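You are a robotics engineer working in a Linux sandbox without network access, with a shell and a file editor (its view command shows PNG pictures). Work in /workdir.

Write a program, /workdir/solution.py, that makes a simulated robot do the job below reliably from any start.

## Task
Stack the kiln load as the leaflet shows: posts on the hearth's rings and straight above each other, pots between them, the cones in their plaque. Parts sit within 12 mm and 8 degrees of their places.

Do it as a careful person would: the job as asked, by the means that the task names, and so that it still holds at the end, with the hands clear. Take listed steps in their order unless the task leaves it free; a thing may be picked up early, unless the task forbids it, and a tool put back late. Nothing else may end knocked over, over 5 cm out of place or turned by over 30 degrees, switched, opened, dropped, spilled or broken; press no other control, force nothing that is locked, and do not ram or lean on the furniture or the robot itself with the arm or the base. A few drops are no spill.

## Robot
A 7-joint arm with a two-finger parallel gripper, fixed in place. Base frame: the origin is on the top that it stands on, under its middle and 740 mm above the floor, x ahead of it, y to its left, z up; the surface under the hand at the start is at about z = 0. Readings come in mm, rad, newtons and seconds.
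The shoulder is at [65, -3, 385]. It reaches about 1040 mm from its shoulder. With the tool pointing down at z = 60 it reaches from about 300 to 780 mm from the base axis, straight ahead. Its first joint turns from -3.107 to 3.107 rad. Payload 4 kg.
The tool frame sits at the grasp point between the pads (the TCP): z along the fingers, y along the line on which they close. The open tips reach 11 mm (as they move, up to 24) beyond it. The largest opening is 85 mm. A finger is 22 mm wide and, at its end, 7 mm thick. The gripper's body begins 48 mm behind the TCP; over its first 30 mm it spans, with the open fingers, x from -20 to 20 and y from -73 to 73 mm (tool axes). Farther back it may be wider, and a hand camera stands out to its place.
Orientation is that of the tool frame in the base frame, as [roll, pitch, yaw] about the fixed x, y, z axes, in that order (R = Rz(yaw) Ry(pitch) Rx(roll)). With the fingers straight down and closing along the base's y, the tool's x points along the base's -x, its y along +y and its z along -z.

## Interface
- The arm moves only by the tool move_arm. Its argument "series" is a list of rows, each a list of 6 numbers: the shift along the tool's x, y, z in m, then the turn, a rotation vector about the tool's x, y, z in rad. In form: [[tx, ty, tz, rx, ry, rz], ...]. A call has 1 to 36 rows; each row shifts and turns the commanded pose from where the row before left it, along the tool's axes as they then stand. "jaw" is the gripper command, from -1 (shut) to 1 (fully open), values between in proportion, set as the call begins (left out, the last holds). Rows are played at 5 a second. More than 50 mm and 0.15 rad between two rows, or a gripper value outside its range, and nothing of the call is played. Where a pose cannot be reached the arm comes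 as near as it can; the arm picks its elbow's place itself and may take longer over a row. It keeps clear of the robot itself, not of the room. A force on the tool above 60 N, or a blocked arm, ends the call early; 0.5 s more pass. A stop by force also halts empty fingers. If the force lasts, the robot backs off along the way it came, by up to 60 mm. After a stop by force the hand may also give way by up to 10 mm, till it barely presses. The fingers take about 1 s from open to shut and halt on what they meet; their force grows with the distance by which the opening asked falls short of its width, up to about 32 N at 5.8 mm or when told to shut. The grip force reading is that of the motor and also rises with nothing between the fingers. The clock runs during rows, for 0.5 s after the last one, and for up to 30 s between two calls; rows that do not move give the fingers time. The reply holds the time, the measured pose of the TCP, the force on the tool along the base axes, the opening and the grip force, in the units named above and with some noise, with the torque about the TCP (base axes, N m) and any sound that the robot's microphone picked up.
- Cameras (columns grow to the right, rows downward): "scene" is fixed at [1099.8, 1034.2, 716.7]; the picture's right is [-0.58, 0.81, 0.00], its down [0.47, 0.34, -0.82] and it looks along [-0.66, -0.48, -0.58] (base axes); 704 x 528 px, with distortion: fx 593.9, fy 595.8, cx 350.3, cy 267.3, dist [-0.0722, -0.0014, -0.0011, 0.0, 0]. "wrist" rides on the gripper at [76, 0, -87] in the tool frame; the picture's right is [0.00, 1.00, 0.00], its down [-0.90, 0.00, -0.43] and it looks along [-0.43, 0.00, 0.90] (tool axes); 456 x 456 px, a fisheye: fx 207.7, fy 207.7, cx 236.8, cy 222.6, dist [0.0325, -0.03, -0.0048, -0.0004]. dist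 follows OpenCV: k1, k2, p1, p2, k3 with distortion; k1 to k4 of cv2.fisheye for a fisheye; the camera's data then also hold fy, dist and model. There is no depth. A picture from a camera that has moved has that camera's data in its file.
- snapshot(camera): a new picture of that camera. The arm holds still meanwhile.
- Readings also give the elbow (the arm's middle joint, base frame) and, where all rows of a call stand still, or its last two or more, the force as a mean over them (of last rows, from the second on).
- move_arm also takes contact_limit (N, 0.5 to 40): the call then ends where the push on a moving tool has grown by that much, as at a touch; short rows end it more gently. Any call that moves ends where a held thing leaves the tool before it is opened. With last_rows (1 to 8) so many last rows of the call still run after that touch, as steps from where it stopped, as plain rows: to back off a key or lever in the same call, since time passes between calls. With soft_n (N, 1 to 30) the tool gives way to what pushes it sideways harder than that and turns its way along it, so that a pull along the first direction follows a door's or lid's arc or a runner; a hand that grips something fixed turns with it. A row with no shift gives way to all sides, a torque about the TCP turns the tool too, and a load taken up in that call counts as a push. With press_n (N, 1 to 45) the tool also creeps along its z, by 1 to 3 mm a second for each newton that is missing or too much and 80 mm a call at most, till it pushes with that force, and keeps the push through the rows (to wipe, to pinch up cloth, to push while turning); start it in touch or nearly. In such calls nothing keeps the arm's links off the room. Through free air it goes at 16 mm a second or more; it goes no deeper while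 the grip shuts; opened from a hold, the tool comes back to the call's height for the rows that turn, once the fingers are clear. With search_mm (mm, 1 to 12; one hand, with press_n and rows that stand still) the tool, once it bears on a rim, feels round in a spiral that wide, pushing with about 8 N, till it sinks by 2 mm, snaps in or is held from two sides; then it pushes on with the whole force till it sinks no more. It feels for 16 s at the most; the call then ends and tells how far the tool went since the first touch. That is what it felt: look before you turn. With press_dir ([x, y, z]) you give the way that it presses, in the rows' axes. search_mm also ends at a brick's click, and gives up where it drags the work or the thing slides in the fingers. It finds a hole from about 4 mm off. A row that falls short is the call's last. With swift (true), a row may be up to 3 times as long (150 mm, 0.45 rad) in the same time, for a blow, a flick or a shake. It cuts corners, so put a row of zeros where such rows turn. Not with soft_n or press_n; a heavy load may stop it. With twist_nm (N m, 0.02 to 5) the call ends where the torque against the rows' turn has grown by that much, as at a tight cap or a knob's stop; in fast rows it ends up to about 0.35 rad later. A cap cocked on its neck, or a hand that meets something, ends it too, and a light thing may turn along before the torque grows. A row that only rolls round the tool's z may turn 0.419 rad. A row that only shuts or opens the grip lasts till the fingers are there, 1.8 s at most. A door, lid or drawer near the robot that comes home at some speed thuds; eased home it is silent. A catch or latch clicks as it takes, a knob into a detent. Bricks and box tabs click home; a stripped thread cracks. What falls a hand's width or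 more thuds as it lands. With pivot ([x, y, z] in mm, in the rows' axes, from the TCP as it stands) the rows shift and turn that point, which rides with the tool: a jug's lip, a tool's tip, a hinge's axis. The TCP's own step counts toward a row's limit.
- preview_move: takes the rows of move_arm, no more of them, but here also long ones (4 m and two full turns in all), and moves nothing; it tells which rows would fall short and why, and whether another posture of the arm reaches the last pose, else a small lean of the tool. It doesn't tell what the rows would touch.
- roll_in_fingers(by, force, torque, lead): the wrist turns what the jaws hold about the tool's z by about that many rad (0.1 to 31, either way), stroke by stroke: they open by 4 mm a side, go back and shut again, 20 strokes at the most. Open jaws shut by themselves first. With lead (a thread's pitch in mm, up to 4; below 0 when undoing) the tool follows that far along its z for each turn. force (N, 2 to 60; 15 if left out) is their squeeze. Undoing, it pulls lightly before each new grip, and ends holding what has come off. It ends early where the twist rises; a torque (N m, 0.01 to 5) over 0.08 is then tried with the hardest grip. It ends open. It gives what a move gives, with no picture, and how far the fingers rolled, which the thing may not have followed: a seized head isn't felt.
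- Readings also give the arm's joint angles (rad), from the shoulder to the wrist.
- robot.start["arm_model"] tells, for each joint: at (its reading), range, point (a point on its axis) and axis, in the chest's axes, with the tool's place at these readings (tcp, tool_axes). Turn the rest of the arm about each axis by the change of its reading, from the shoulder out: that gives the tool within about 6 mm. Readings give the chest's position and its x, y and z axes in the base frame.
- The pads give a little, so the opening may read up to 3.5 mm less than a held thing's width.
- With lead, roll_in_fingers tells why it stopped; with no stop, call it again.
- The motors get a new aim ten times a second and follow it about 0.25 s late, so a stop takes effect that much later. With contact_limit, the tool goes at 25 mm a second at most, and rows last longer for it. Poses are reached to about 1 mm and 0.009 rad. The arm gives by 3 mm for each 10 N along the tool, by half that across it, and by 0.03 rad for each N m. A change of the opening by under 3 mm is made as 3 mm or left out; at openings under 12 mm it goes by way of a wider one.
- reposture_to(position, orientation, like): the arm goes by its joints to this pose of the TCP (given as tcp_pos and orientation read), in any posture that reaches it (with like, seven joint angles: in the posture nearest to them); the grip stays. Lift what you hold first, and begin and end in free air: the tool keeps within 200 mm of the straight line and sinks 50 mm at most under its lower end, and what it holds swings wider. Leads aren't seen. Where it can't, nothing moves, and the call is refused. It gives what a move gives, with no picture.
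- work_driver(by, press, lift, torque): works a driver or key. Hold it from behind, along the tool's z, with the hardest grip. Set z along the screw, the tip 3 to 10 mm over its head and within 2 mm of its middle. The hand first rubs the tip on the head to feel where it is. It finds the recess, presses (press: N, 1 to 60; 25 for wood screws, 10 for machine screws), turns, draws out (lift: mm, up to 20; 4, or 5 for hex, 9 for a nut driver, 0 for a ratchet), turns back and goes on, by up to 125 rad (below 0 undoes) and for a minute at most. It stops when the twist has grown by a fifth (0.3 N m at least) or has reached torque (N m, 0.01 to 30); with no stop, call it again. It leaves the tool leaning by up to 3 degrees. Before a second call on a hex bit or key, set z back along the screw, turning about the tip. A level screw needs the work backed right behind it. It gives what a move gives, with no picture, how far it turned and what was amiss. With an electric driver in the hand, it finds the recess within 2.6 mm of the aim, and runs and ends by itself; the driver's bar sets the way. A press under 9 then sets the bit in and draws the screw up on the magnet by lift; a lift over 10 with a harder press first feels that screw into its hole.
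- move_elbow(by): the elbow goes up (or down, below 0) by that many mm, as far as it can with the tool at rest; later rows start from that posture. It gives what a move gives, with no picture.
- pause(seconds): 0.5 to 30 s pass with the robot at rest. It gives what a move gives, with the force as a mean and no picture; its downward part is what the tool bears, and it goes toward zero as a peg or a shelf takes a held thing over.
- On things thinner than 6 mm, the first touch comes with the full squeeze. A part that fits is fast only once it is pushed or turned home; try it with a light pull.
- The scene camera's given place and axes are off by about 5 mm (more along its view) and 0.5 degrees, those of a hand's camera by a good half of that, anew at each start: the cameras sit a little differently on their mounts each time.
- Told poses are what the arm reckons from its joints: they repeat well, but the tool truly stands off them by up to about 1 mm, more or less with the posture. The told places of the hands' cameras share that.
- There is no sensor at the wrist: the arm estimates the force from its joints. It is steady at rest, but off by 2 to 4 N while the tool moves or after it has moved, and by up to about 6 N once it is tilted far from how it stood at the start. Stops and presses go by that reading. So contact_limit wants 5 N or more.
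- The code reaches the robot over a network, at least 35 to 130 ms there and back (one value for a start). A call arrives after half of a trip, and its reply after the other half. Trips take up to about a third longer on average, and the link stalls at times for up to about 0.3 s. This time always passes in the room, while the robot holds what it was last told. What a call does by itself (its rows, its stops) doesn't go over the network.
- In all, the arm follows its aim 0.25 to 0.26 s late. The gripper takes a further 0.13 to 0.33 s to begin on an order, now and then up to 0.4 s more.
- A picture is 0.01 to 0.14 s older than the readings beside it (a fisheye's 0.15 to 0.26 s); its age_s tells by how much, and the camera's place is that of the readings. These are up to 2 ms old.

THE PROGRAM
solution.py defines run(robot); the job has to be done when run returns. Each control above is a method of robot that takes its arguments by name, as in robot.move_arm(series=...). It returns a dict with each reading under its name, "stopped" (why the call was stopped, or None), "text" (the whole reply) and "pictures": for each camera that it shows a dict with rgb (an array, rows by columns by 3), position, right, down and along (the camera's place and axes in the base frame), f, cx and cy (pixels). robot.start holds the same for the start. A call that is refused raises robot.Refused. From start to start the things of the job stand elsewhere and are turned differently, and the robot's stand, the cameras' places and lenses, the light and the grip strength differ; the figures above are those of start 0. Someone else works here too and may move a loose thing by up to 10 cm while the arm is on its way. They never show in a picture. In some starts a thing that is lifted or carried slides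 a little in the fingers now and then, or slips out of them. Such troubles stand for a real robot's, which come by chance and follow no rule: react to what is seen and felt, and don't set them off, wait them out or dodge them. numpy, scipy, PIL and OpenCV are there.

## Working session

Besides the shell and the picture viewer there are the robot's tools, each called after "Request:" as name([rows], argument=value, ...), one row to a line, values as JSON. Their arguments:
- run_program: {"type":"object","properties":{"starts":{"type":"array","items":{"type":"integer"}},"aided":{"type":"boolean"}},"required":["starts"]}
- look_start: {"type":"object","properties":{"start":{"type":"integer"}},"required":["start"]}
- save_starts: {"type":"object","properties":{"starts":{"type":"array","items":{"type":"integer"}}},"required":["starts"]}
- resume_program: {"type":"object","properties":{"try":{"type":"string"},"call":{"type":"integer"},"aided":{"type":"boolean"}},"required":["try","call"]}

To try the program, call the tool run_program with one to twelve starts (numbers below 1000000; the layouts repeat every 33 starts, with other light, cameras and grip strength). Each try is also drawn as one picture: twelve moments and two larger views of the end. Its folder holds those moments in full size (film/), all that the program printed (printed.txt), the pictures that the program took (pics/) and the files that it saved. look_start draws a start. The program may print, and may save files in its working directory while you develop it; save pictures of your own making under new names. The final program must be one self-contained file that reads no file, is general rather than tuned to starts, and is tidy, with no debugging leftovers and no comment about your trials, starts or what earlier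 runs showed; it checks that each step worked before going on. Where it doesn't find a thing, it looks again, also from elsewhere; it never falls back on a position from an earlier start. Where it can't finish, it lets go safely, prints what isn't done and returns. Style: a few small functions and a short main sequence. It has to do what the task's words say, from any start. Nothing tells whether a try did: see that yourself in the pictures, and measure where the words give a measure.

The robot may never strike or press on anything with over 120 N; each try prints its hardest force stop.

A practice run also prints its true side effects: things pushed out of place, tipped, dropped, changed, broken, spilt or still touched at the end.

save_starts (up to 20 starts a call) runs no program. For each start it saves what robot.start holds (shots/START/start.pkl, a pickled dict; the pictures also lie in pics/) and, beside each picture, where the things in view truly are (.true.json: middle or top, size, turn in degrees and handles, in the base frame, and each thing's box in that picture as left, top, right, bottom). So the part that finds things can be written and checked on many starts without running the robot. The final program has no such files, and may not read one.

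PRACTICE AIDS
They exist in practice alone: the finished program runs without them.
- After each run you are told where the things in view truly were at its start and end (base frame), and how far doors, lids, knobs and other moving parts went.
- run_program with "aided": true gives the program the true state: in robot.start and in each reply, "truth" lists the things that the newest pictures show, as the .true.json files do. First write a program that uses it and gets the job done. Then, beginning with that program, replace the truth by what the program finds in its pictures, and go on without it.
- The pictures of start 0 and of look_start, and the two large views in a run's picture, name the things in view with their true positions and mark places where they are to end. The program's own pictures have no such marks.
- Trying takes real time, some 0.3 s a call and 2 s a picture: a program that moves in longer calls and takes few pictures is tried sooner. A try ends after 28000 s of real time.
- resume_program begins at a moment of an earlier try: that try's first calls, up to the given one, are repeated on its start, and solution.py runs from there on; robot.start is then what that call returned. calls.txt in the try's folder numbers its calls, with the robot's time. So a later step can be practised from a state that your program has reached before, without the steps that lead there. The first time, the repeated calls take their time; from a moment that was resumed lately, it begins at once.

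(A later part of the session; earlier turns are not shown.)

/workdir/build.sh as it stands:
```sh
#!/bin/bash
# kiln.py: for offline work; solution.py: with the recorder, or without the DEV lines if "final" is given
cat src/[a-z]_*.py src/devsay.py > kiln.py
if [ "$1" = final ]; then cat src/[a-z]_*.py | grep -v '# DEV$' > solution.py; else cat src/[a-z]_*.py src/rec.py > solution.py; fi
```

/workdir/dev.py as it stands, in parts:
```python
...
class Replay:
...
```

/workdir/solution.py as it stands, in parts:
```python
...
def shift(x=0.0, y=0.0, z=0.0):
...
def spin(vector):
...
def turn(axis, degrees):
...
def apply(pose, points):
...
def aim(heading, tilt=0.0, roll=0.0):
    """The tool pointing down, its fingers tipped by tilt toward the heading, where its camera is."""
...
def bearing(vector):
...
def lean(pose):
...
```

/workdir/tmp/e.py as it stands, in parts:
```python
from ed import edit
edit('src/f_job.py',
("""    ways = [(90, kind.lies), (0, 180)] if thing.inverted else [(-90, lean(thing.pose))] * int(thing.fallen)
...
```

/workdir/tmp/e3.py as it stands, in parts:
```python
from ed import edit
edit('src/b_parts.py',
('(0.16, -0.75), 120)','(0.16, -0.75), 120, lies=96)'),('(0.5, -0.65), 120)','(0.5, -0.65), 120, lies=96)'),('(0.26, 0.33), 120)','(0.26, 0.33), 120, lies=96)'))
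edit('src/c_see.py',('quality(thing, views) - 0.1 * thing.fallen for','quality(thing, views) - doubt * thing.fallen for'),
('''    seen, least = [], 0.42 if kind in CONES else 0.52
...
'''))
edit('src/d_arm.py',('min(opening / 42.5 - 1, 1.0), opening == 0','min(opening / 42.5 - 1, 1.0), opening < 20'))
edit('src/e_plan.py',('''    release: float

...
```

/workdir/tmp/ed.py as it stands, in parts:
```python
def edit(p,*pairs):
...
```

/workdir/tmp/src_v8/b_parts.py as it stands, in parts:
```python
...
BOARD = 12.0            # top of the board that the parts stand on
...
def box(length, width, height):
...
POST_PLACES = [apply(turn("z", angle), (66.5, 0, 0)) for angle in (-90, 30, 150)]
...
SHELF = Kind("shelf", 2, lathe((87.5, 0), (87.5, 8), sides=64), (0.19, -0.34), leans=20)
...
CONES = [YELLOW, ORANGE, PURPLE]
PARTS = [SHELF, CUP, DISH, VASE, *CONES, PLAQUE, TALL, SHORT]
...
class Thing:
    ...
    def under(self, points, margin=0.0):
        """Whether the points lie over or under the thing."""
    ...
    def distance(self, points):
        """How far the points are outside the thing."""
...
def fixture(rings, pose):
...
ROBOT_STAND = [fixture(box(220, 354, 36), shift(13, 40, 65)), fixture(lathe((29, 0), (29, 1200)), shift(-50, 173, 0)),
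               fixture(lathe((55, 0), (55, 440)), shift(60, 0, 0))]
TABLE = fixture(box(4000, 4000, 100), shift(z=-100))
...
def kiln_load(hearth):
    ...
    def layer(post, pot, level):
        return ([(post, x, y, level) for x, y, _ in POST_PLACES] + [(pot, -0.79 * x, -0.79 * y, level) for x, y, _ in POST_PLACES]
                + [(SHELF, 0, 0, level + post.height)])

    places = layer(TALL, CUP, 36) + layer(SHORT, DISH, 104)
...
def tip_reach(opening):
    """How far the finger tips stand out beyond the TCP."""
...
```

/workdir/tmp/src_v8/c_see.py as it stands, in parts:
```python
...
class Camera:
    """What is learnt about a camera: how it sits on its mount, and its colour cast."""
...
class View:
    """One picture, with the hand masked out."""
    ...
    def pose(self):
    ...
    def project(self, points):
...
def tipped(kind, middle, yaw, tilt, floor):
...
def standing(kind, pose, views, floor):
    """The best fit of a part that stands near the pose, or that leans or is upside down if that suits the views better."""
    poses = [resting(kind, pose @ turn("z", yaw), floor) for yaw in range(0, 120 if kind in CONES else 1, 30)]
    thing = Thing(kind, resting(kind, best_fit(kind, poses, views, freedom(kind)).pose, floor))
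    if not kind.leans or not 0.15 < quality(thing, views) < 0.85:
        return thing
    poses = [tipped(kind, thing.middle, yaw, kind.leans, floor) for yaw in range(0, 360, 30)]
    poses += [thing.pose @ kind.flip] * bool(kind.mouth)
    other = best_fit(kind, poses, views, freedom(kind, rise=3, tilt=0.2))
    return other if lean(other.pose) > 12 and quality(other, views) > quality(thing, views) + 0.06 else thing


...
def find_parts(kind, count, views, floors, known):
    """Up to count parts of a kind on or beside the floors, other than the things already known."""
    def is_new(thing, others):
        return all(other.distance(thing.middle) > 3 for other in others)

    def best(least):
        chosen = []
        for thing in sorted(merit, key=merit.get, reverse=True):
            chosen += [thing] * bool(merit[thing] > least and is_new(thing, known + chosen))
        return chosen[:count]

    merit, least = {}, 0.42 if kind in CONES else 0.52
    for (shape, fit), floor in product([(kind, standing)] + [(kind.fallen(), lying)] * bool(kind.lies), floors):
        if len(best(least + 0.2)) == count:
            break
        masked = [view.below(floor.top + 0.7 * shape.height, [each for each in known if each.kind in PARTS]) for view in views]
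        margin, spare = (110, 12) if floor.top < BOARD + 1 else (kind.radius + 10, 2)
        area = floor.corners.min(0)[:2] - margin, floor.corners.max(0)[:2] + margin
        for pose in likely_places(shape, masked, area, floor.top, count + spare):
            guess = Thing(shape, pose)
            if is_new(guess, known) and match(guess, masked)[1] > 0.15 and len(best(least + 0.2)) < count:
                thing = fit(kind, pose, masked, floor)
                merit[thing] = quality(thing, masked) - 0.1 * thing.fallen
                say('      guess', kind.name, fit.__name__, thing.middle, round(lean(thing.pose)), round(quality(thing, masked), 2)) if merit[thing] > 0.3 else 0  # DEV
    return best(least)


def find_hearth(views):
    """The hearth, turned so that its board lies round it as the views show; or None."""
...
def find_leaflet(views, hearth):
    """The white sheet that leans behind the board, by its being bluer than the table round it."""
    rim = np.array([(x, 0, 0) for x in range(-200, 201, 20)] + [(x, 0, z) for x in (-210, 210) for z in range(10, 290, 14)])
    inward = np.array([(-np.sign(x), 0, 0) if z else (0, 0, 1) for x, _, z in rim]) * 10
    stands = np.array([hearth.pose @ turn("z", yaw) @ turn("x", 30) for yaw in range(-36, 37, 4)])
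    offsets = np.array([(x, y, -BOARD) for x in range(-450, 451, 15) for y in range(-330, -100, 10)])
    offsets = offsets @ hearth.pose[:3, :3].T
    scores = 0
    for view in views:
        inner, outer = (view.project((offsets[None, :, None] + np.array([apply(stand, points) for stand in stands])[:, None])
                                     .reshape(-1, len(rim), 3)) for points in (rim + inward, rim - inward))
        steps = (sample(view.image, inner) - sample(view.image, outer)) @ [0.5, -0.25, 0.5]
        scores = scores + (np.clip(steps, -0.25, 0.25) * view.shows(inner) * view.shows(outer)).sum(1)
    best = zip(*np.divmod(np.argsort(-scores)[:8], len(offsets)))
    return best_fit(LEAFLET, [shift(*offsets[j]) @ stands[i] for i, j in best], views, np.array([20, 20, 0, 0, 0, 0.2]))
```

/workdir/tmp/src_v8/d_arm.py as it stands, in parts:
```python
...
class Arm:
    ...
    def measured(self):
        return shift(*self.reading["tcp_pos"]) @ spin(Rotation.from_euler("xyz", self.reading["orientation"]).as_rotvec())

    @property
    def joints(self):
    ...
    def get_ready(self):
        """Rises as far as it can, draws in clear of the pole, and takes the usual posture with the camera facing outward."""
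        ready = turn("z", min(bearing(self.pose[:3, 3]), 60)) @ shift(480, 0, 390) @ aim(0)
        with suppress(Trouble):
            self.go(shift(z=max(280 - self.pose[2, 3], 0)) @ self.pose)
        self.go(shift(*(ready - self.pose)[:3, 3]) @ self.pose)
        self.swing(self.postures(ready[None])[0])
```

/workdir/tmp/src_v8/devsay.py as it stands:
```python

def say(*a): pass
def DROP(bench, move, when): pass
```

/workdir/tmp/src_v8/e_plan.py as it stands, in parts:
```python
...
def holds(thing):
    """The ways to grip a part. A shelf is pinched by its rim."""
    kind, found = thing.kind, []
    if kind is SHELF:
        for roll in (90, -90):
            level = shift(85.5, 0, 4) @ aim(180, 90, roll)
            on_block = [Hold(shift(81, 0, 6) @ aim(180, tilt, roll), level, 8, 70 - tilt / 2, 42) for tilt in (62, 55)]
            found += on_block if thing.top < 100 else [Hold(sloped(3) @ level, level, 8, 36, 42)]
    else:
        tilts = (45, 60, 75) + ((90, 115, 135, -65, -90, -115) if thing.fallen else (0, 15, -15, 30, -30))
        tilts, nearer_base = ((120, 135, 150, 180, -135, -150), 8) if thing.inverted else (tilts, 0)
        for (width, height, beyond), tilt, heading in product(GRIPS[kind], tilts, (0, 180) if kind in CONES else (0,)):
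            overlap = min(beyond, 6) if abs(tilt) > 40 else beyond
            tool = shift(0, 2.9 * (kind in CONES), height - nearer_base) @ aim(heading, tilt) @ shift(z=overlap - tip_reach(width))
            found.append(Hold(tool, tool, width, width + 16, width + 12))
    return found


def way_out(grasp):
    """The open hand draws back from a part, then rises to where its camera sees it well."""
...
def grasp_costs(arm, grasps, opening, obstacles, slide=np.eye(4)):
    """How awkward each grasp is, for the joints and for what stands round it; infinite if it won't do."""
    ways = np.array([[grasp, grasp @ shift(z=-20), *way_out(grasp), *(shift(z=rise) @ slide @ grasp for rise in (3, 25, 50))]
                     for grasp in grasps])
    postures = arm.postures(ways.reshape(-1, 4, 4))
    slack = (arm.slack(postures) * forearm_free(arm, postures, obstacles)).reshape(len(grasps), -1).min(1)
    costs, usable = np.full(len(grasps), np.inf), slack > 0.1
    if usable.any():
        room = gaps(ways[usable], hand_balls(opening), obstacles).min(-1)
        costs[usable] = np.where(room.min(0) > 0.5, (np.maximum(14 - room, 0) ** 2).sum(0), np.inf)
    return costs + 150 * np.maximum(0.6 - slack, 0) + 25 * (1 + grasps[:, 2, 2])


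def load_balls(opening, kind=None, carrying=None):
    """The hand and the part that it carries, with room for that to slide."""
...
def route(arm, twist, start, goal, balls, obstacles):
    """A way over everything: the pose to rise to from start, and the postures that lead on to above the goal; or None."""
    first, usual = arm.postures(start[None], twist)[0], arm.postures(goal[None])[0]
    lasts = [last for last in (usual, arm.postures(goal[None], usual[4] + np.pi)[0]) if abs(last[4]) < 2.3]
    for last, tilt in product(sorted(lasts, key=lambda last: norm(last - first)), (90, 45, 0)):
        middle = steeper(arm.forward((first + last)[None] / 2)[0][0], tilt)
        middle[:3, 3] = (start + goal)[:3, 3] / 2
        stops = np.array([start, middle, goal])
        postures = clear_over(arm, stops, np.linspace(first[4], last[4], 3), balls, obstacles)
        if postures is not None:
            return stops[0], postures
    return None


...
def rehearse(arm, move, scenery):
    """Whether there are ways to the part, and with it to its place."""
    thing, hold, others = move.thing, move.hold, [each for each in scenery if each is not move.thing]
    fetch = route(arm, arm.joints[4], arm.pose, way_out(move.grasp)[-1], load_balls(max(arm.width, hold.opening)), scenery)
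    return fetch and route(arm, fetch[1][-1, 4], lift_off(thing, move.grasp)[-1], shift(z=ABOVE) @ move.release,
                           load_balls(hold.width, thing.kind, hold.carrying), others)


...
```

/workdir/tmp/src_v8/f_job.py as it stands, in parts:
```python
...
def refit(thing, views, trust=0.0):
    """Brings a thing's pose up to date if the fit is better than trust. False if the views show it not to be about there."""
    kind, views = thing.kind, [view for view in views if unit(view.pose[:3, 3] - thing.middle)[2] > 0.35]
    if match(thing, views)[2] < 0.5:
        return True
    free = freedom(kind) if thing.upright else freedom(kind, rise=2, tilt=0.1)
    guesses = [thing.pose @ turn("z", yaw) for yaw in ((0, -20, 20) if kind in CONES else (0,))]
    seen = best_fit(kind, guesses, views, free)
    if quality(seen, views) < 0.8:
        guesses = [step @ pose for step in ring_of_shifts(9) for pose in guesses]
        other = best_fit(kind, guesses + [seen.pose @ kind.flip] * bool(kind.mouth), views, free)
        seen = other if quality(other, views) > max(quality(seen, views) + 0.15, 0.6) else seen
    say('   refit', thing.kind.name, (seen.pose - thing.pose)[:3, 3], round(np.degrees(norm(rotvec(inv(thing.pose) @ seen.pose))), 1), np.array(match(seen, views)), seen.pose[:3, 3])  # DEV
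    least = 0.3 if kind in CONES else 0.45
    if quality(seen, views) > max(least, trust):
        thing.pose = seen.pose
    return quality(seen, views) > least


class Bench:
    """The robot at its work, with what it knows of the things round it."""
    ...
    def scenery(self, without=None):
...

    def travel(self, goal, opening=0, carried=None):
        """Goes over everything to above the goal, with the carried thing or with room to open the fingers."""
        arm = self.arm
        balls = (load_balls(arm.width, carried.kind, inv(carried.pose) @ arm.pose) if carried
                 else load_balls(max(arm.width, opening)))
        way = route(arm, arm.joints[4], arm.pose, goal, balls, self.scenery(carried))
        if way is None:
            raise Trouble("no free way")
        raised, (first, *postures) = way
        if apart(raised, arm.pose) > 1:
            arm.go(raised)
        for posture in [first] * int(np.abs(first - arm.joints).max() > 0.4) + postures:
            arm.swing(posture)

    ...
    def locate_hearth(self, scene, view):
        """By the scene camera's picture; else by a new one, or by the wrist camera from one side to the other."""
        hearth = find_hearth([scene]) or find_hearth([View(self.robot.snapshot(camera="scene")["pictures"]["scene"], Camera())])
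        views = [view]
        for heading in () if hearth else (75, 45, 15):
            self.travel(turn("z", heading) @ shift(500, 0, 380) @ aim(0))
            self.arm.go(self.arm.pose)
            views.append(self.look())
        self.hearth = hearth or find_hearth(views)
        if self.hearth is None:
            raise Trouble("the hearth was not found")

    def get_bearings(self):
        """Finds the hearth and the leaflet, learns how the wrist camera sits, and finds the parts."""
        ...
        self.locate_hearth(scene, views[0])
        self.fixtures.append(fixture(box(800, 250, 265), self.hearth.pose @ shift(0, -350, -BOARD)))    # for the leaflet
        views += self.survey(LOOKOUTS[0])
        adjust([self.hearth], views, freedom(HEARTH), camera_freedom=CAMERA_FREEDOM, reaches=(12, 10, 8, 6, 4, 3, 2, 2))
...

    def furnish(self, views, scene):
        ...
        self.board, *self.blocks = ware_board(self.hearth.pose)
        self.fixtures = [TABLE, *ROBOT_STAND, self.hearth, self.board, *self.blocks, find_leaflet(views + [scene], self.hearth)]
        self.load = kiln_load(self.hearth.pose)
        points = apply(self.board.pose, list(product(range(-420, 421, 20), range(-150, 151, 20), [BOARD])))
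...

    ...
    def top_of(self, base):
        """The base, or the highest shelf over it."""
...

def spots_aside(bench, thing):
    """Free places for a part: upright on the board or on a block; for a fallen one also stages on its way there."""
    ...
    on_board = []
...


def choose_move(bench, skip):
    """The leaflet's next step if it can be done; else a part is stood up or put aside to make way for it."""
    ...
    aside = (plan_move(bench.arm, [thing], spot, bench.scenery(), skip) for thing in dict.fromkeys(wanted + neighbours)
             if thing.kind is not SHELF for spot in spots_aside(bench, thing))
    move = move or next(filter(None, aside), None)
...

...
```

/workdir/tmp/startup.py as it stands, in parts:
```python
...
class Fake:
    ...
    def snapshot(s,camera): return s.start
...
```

```bash
cd /workdir; python - <<'E'
from ed import edit
edit('src/b_parts.py',
('''        return ([(post, x, y, level) for x, y, _ in POST_PLACES] + [(pot, -0.79 * x, -0.79 * y, level) for x, y, _ in POST_PLACES]
                + [(SHELF, 0, 0, level + post.height)])
''','''        posts = [(post, x, y, level) for x, y, _ in POST_PLACES]
        pots = [(pot, -0.79 * x, -0.79 * y, level) for x, y, _ in POST_PLACES]
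        return posts + pots + [(SHELF, 0, 0, level + post.height)]
'''))
edit('src/c_see.py',
('"""The best fit of a part that stands near the pose, or that leans or is upside down if that suits the views better."""',
 '"""The best fit of a part near the pose: upright, or leaning or upside down if that suits the views better."""'),
('''    merit, least = {}, 0.42 if kind in CONES else 0.52
''','''    merit, least = {}, 0.42 if kind in CONES else 0.52
    parts = [thing for thing in known if thing.kind in PARTS]
'''),
('[each for each in known if each.kind in PARTS]) for view in views]','parts) for view in views]'),
('''    rim = np.array([(x, 0, 0) for x in range(-200, 201, 20)] + [(x, 0, z) for x in (-210, 210) for z in range(10, 290, 14)])
''','''    rim = np.array([*product(range(-200, 201, 20), [0], [0]), *product((-210, 210), [0], range(10, 290, 14))])
'''),
('''    scores = 0
    for view in views:
        inner, outer = (view.project((offsets[None, :, None] + np.array([apply(stand, points) for stand in stands])[:, None])
                                     .reshape(-1, len(rim), 3)) for points in (rim + inward, rim - inward))
''','''    borders = [np.array([apply(stand, rim + side * inward) for stand in stands])[:, None] + offsets[:, None]
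               for side in (1, -1)]
    scores = 0
    for view in views:
        inner, outer = (view.project(border.reshape(-1, len(rim), 3)) for border in borders)
'''))
edit('src/d_arm.py',
('''        return shift(*self.reading["tcp_pos"]) @ spin(Rotation.from_euler("xyz", self.reading["orientation"]).as_rotvec())
''','''        orientation = Rotation.from_euler("xyz", self.reading["orientation"])
        return shift(*self.reading["tcp_pos"]) @ spin(orientation.as_rotvec())
'''),
('"""Rises as far as it can, draws in clear of the pole, and takes the usual posture with the camera facing outward."""',
 '"""Rises, draws in clear of the pole, and takes the usual posture with the camera facing outward."""'))
edit('src/e_plan.py',
('''            tool = shift(0, 2.9 * (kind in CONES), height - nearer_base) @ aim(heading, tilt) @ shift(z=overlap - tip_reach(width))
''','''            pinch = shift(0, 2.9 * (kind in CONES), height - nearer_base)
            tool = pinch @ aim(heading, tilt) @ shift(z=overlap - tip_reach(width))
'''),
('''    ways = np.array([[grasp, grasp @ shift(z=-20), *way_out(grasp), *(shift(z=rise) @ slide @ grasp for rise in (3, 25, 50))]
                     for grasp in grasps])
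''','''    lifts = np.array([shift(z=rise) @ slide for rise in (3, 25, 50)])
    ways = np.array([[grasp, grasp @ shift(z=-20), *way_out(grasp), *(lifts @ grasp)] for grasp in grasps])
'''),
('"""A way over everything: the pose to rise to from start, and the postures that lead on to above the goal; or None."""',
 '"""A way over everything: the pose to rise to, and the postures that lead on to above the goal; or None."""'),
('''    fetch = route(arm, arm.joints[4], arm.pose, way_out(move.grasp)[-1], load_balls(max(arm.width, hold.opening)), scenery)
''','''    open_hand = load_balls(max(arm.width, hold.opening))
    fetch = route(arm, arm.joints[4], arm.pose, way_out(move.grasp)[-1], open_hand, scenery)
'''))
edit('src/f_job.py',
('''"""Brings a thing's pose up to date if the fit is better than trust. False if the views show it not to be about there."""''',
 '''"""Brings a thing's pose up to date if the fit is better than trust. False if the views show it to be gone."""'''),
('''    def travel(self, goal''','''    def look_at_scene(self):
        return View(self.robot.snapshot(camera="scene")["pictures"]["scene"], Camera())

    def travel(self, goal'''),
('find_hearth([View(self.robot.snapshot(camera="scene")["pictures"]["scene"], Camera())])','find_hearth([self.look_at_scene()])'),
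('''        self.fixtures.append(fixture(box(800, 250, 265), self.hearth.pose @ shift(0, -350, -BOARD)))    # for the leaflet
''','''        room_for_leaflet = fixture(box(800, 250, 265), self.hearth.pose @ shift(0, -350, -BOARD))
        self.fixtures.append(room_for_leaflet)
'''),
('''        self.fixtures = [TABLE, *ROBOT_STAND, self.hearth, self.board, *self.blocks, find_leaflet(views + [scene], self.hearth)]
''','''        leaflet = find_leaflet(views + [scene], self.hearth)
        self.fixtures = [TABLE, *ROBOT_STAND, self.hearth, self.board, *self.blocks, leaflet]
'''))
s=open('src/f_job.py').read(); i=s.index('def spots_aside'); j=s.index('def choose_move')
s=s[:i]+'''def free_spots(bench, thing):
    """A few spots on the board with room for the thing, near it and within easy reach."""
    points = apply(bench.board.pose, list(product(range(-400, 401, 40), range(-120, 121, 40), [BOARD + 20])))
    room = np.min([other.distance(points) for other in bench.scenery() if other.top > BOARD + 1], axis=0)
    room -= thing.kind.radius
    costs = norm(points - thing.middle, axis=1) + 2 * np.maximum(norm(points, axis=1) - 650, 0)
    costs += 1000 * (room < 20) - 4 * np.minimum(room, 60)
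    spots = []
    for _ in range(5):
        best = points[np.argmin(costs)]
        spots.append(np.r_[best[:2], BOARD])
        costs[norm(points - best, axis=1) < 110] = np.inf
    return spots


def places_aside(bench, thing):
    """Free places for a part: upright on the board or on a block; for a fallen one also stages on its way there."""
    kind, spots = thing.kind, free_spots(bench, thing)
    on_blocks = [block.pose @ turn("z", yaw) @ shift(0, 15, bench.top_of(block).top - BOARD)
                 for block, yaw in product(bench.blocks, range(0, 360, 90))
                 if all(other.kind is SHELF or not block.under(other.middle) for other in bench.things)]
    stages = [(yaw, kind.lies) for yaw in (90, 20, 160) if thing.inverted] + [(-90, lean(thing.pose))] * int(thing.fallen)
    laid = [tipped(kind, spot, bearing(spot) + yaw, tilt, bench.board) for yaw, tilt in stages for spot in spots]
    return [Thing(kind, pose) for pose in [shift(*spot) for spot in spots] + on_blocks + laid]


'''+s[j:]
s=s.replace('for spot in spots_aside(bench, thing)','for spot in places_aside(bench, thing)')
open('src/f_job.py','w').write(s)
E
grep -ln spots_aside tmp/*.py; sed -i 's/spots_aside/places_aside/g' tmp/*.py; ./build.sh final; awk 'length>120{print NR, length}' solution.py; cat tmp/src_v8/[a-z]_*.py src/devsay.py > tmp/kiln_v8.py; ./build.sh
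cat > tmp/same.py <<'E'
import sys,warnings; warnings.filterwarnings('ignore'); sys.path.insert(0,'tmp')
import numpy as np, dev, kiln, kiln_v8
out=[]
for K in (kiln_v8,kiln):
    K.say=lambda *a:0
    R=dev.Replay('025_start2013'); b=K.Bench(R); b.get_bearings()
    m=K.choose_move(b,0)
    t=b.things[3]; t2=K.Thing(t.kind,t.pose@t.kind.flip)
    sp=(K.spots_aside if K is kiln_v8 else K.places_aside)(b,t2)
    out.append([np.array([x.pose for x in b.scenery()]),m.grasp,m.release,np.array([x.pose for x in sp]),np.array([x.pose for x in b.load]),np.array([h.closing for x in b.things for h in K.holds(x)])])
for a,b in zip(*out): print(a.shape,b.shape,np.abs(a-b).max())
E
OMP_NUM_THREADS=1 python tmp/same.py
```

```text
tmp/kiln_snapshot.py
tmp/kiln_v6.py
tmp/kiln_v7.py
tmp/lying2.py
1028 122Traceback (most recent call last):
  File "/workdir/tmp/same.py", line 6, in <module>
    R=dev.Replay('025_start2013'); b=K.Bench(R); b.get_bearings()
                                                 ~~~~~~~~~~~~~~^^
  File "/workdir/tmp/kiln_v8.py", line 934, in get_bearings
    self.arm.get_ready()
    ~~~~~~~~~~~~~~~~~~^^
  File "/workdir/tmp/kiln_v8.py", line 662, in get_ready
    self.go(shift(*(ready - self.pose)[:3, 3]) @ self.pose)
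    ~~~~~~~^^^^^^^^^^^^^^^^^^^^^^^^^^^^^^^^^^^^^^^^^^^^^^^^
  File "/workdir/tmp/kiln_v8.py", line 636, in go
    self.confirm(self.play(through([self.pose, *goals], step), **options))
    ~~~~~~~~~~~~^^^^^^^^^^^^^^^^^^^^^^^^^^^^^^^^^^^^^^^^^^^^^^^^^^^^^^^^^^
  File "/workdir/tmp/kiln_v8.py", line 632, in confirm
    raise Trouble(stopped or "the arm fell short")
kiln_v8.Trouble: the arm fell short
```

```bash
cd /workdir; ls runs/026_start2016/pics | head -5; sed -i "s/025_start2013/026_start2016/" tmp/same.py; python - <<'E'
from ed import edit
edit('src/f_job.py',
('''    stages = [(yaw, kind.lies) for yaw in (90, 20, 160) if thing.inverted] + [(-90, lean(thing.pose))] * int(thing.fallen)
''','''    stages = [(yaw, kind.lies) for yaw in (90, 20, 160) if thing.inverted]
    stages += [(-90, lean(thing.pose))] * int(thing.fallen)
'''))
E
./build.sh; OMP_NUM_THREADS=1 python tmp/same.py
```

```text
154_scene.json
154_scene.png
155_wrist.json
155_wrist.png
162_wrist.json
(29, 4, 4) (29, 4, 4) 0.0
(4, 4) (4, 4) 0.0
(4, 4) (4, 4) 0.0
(33, 4, 4) (33, 4, 4) 0.0
(20, 4, 4) (20, 4, 4) 0.0
(192, 4, 4) (192, 4, 4) 0.0
```

```bash
cd /workdir; ./build.sh
```

```text
(no output)
```

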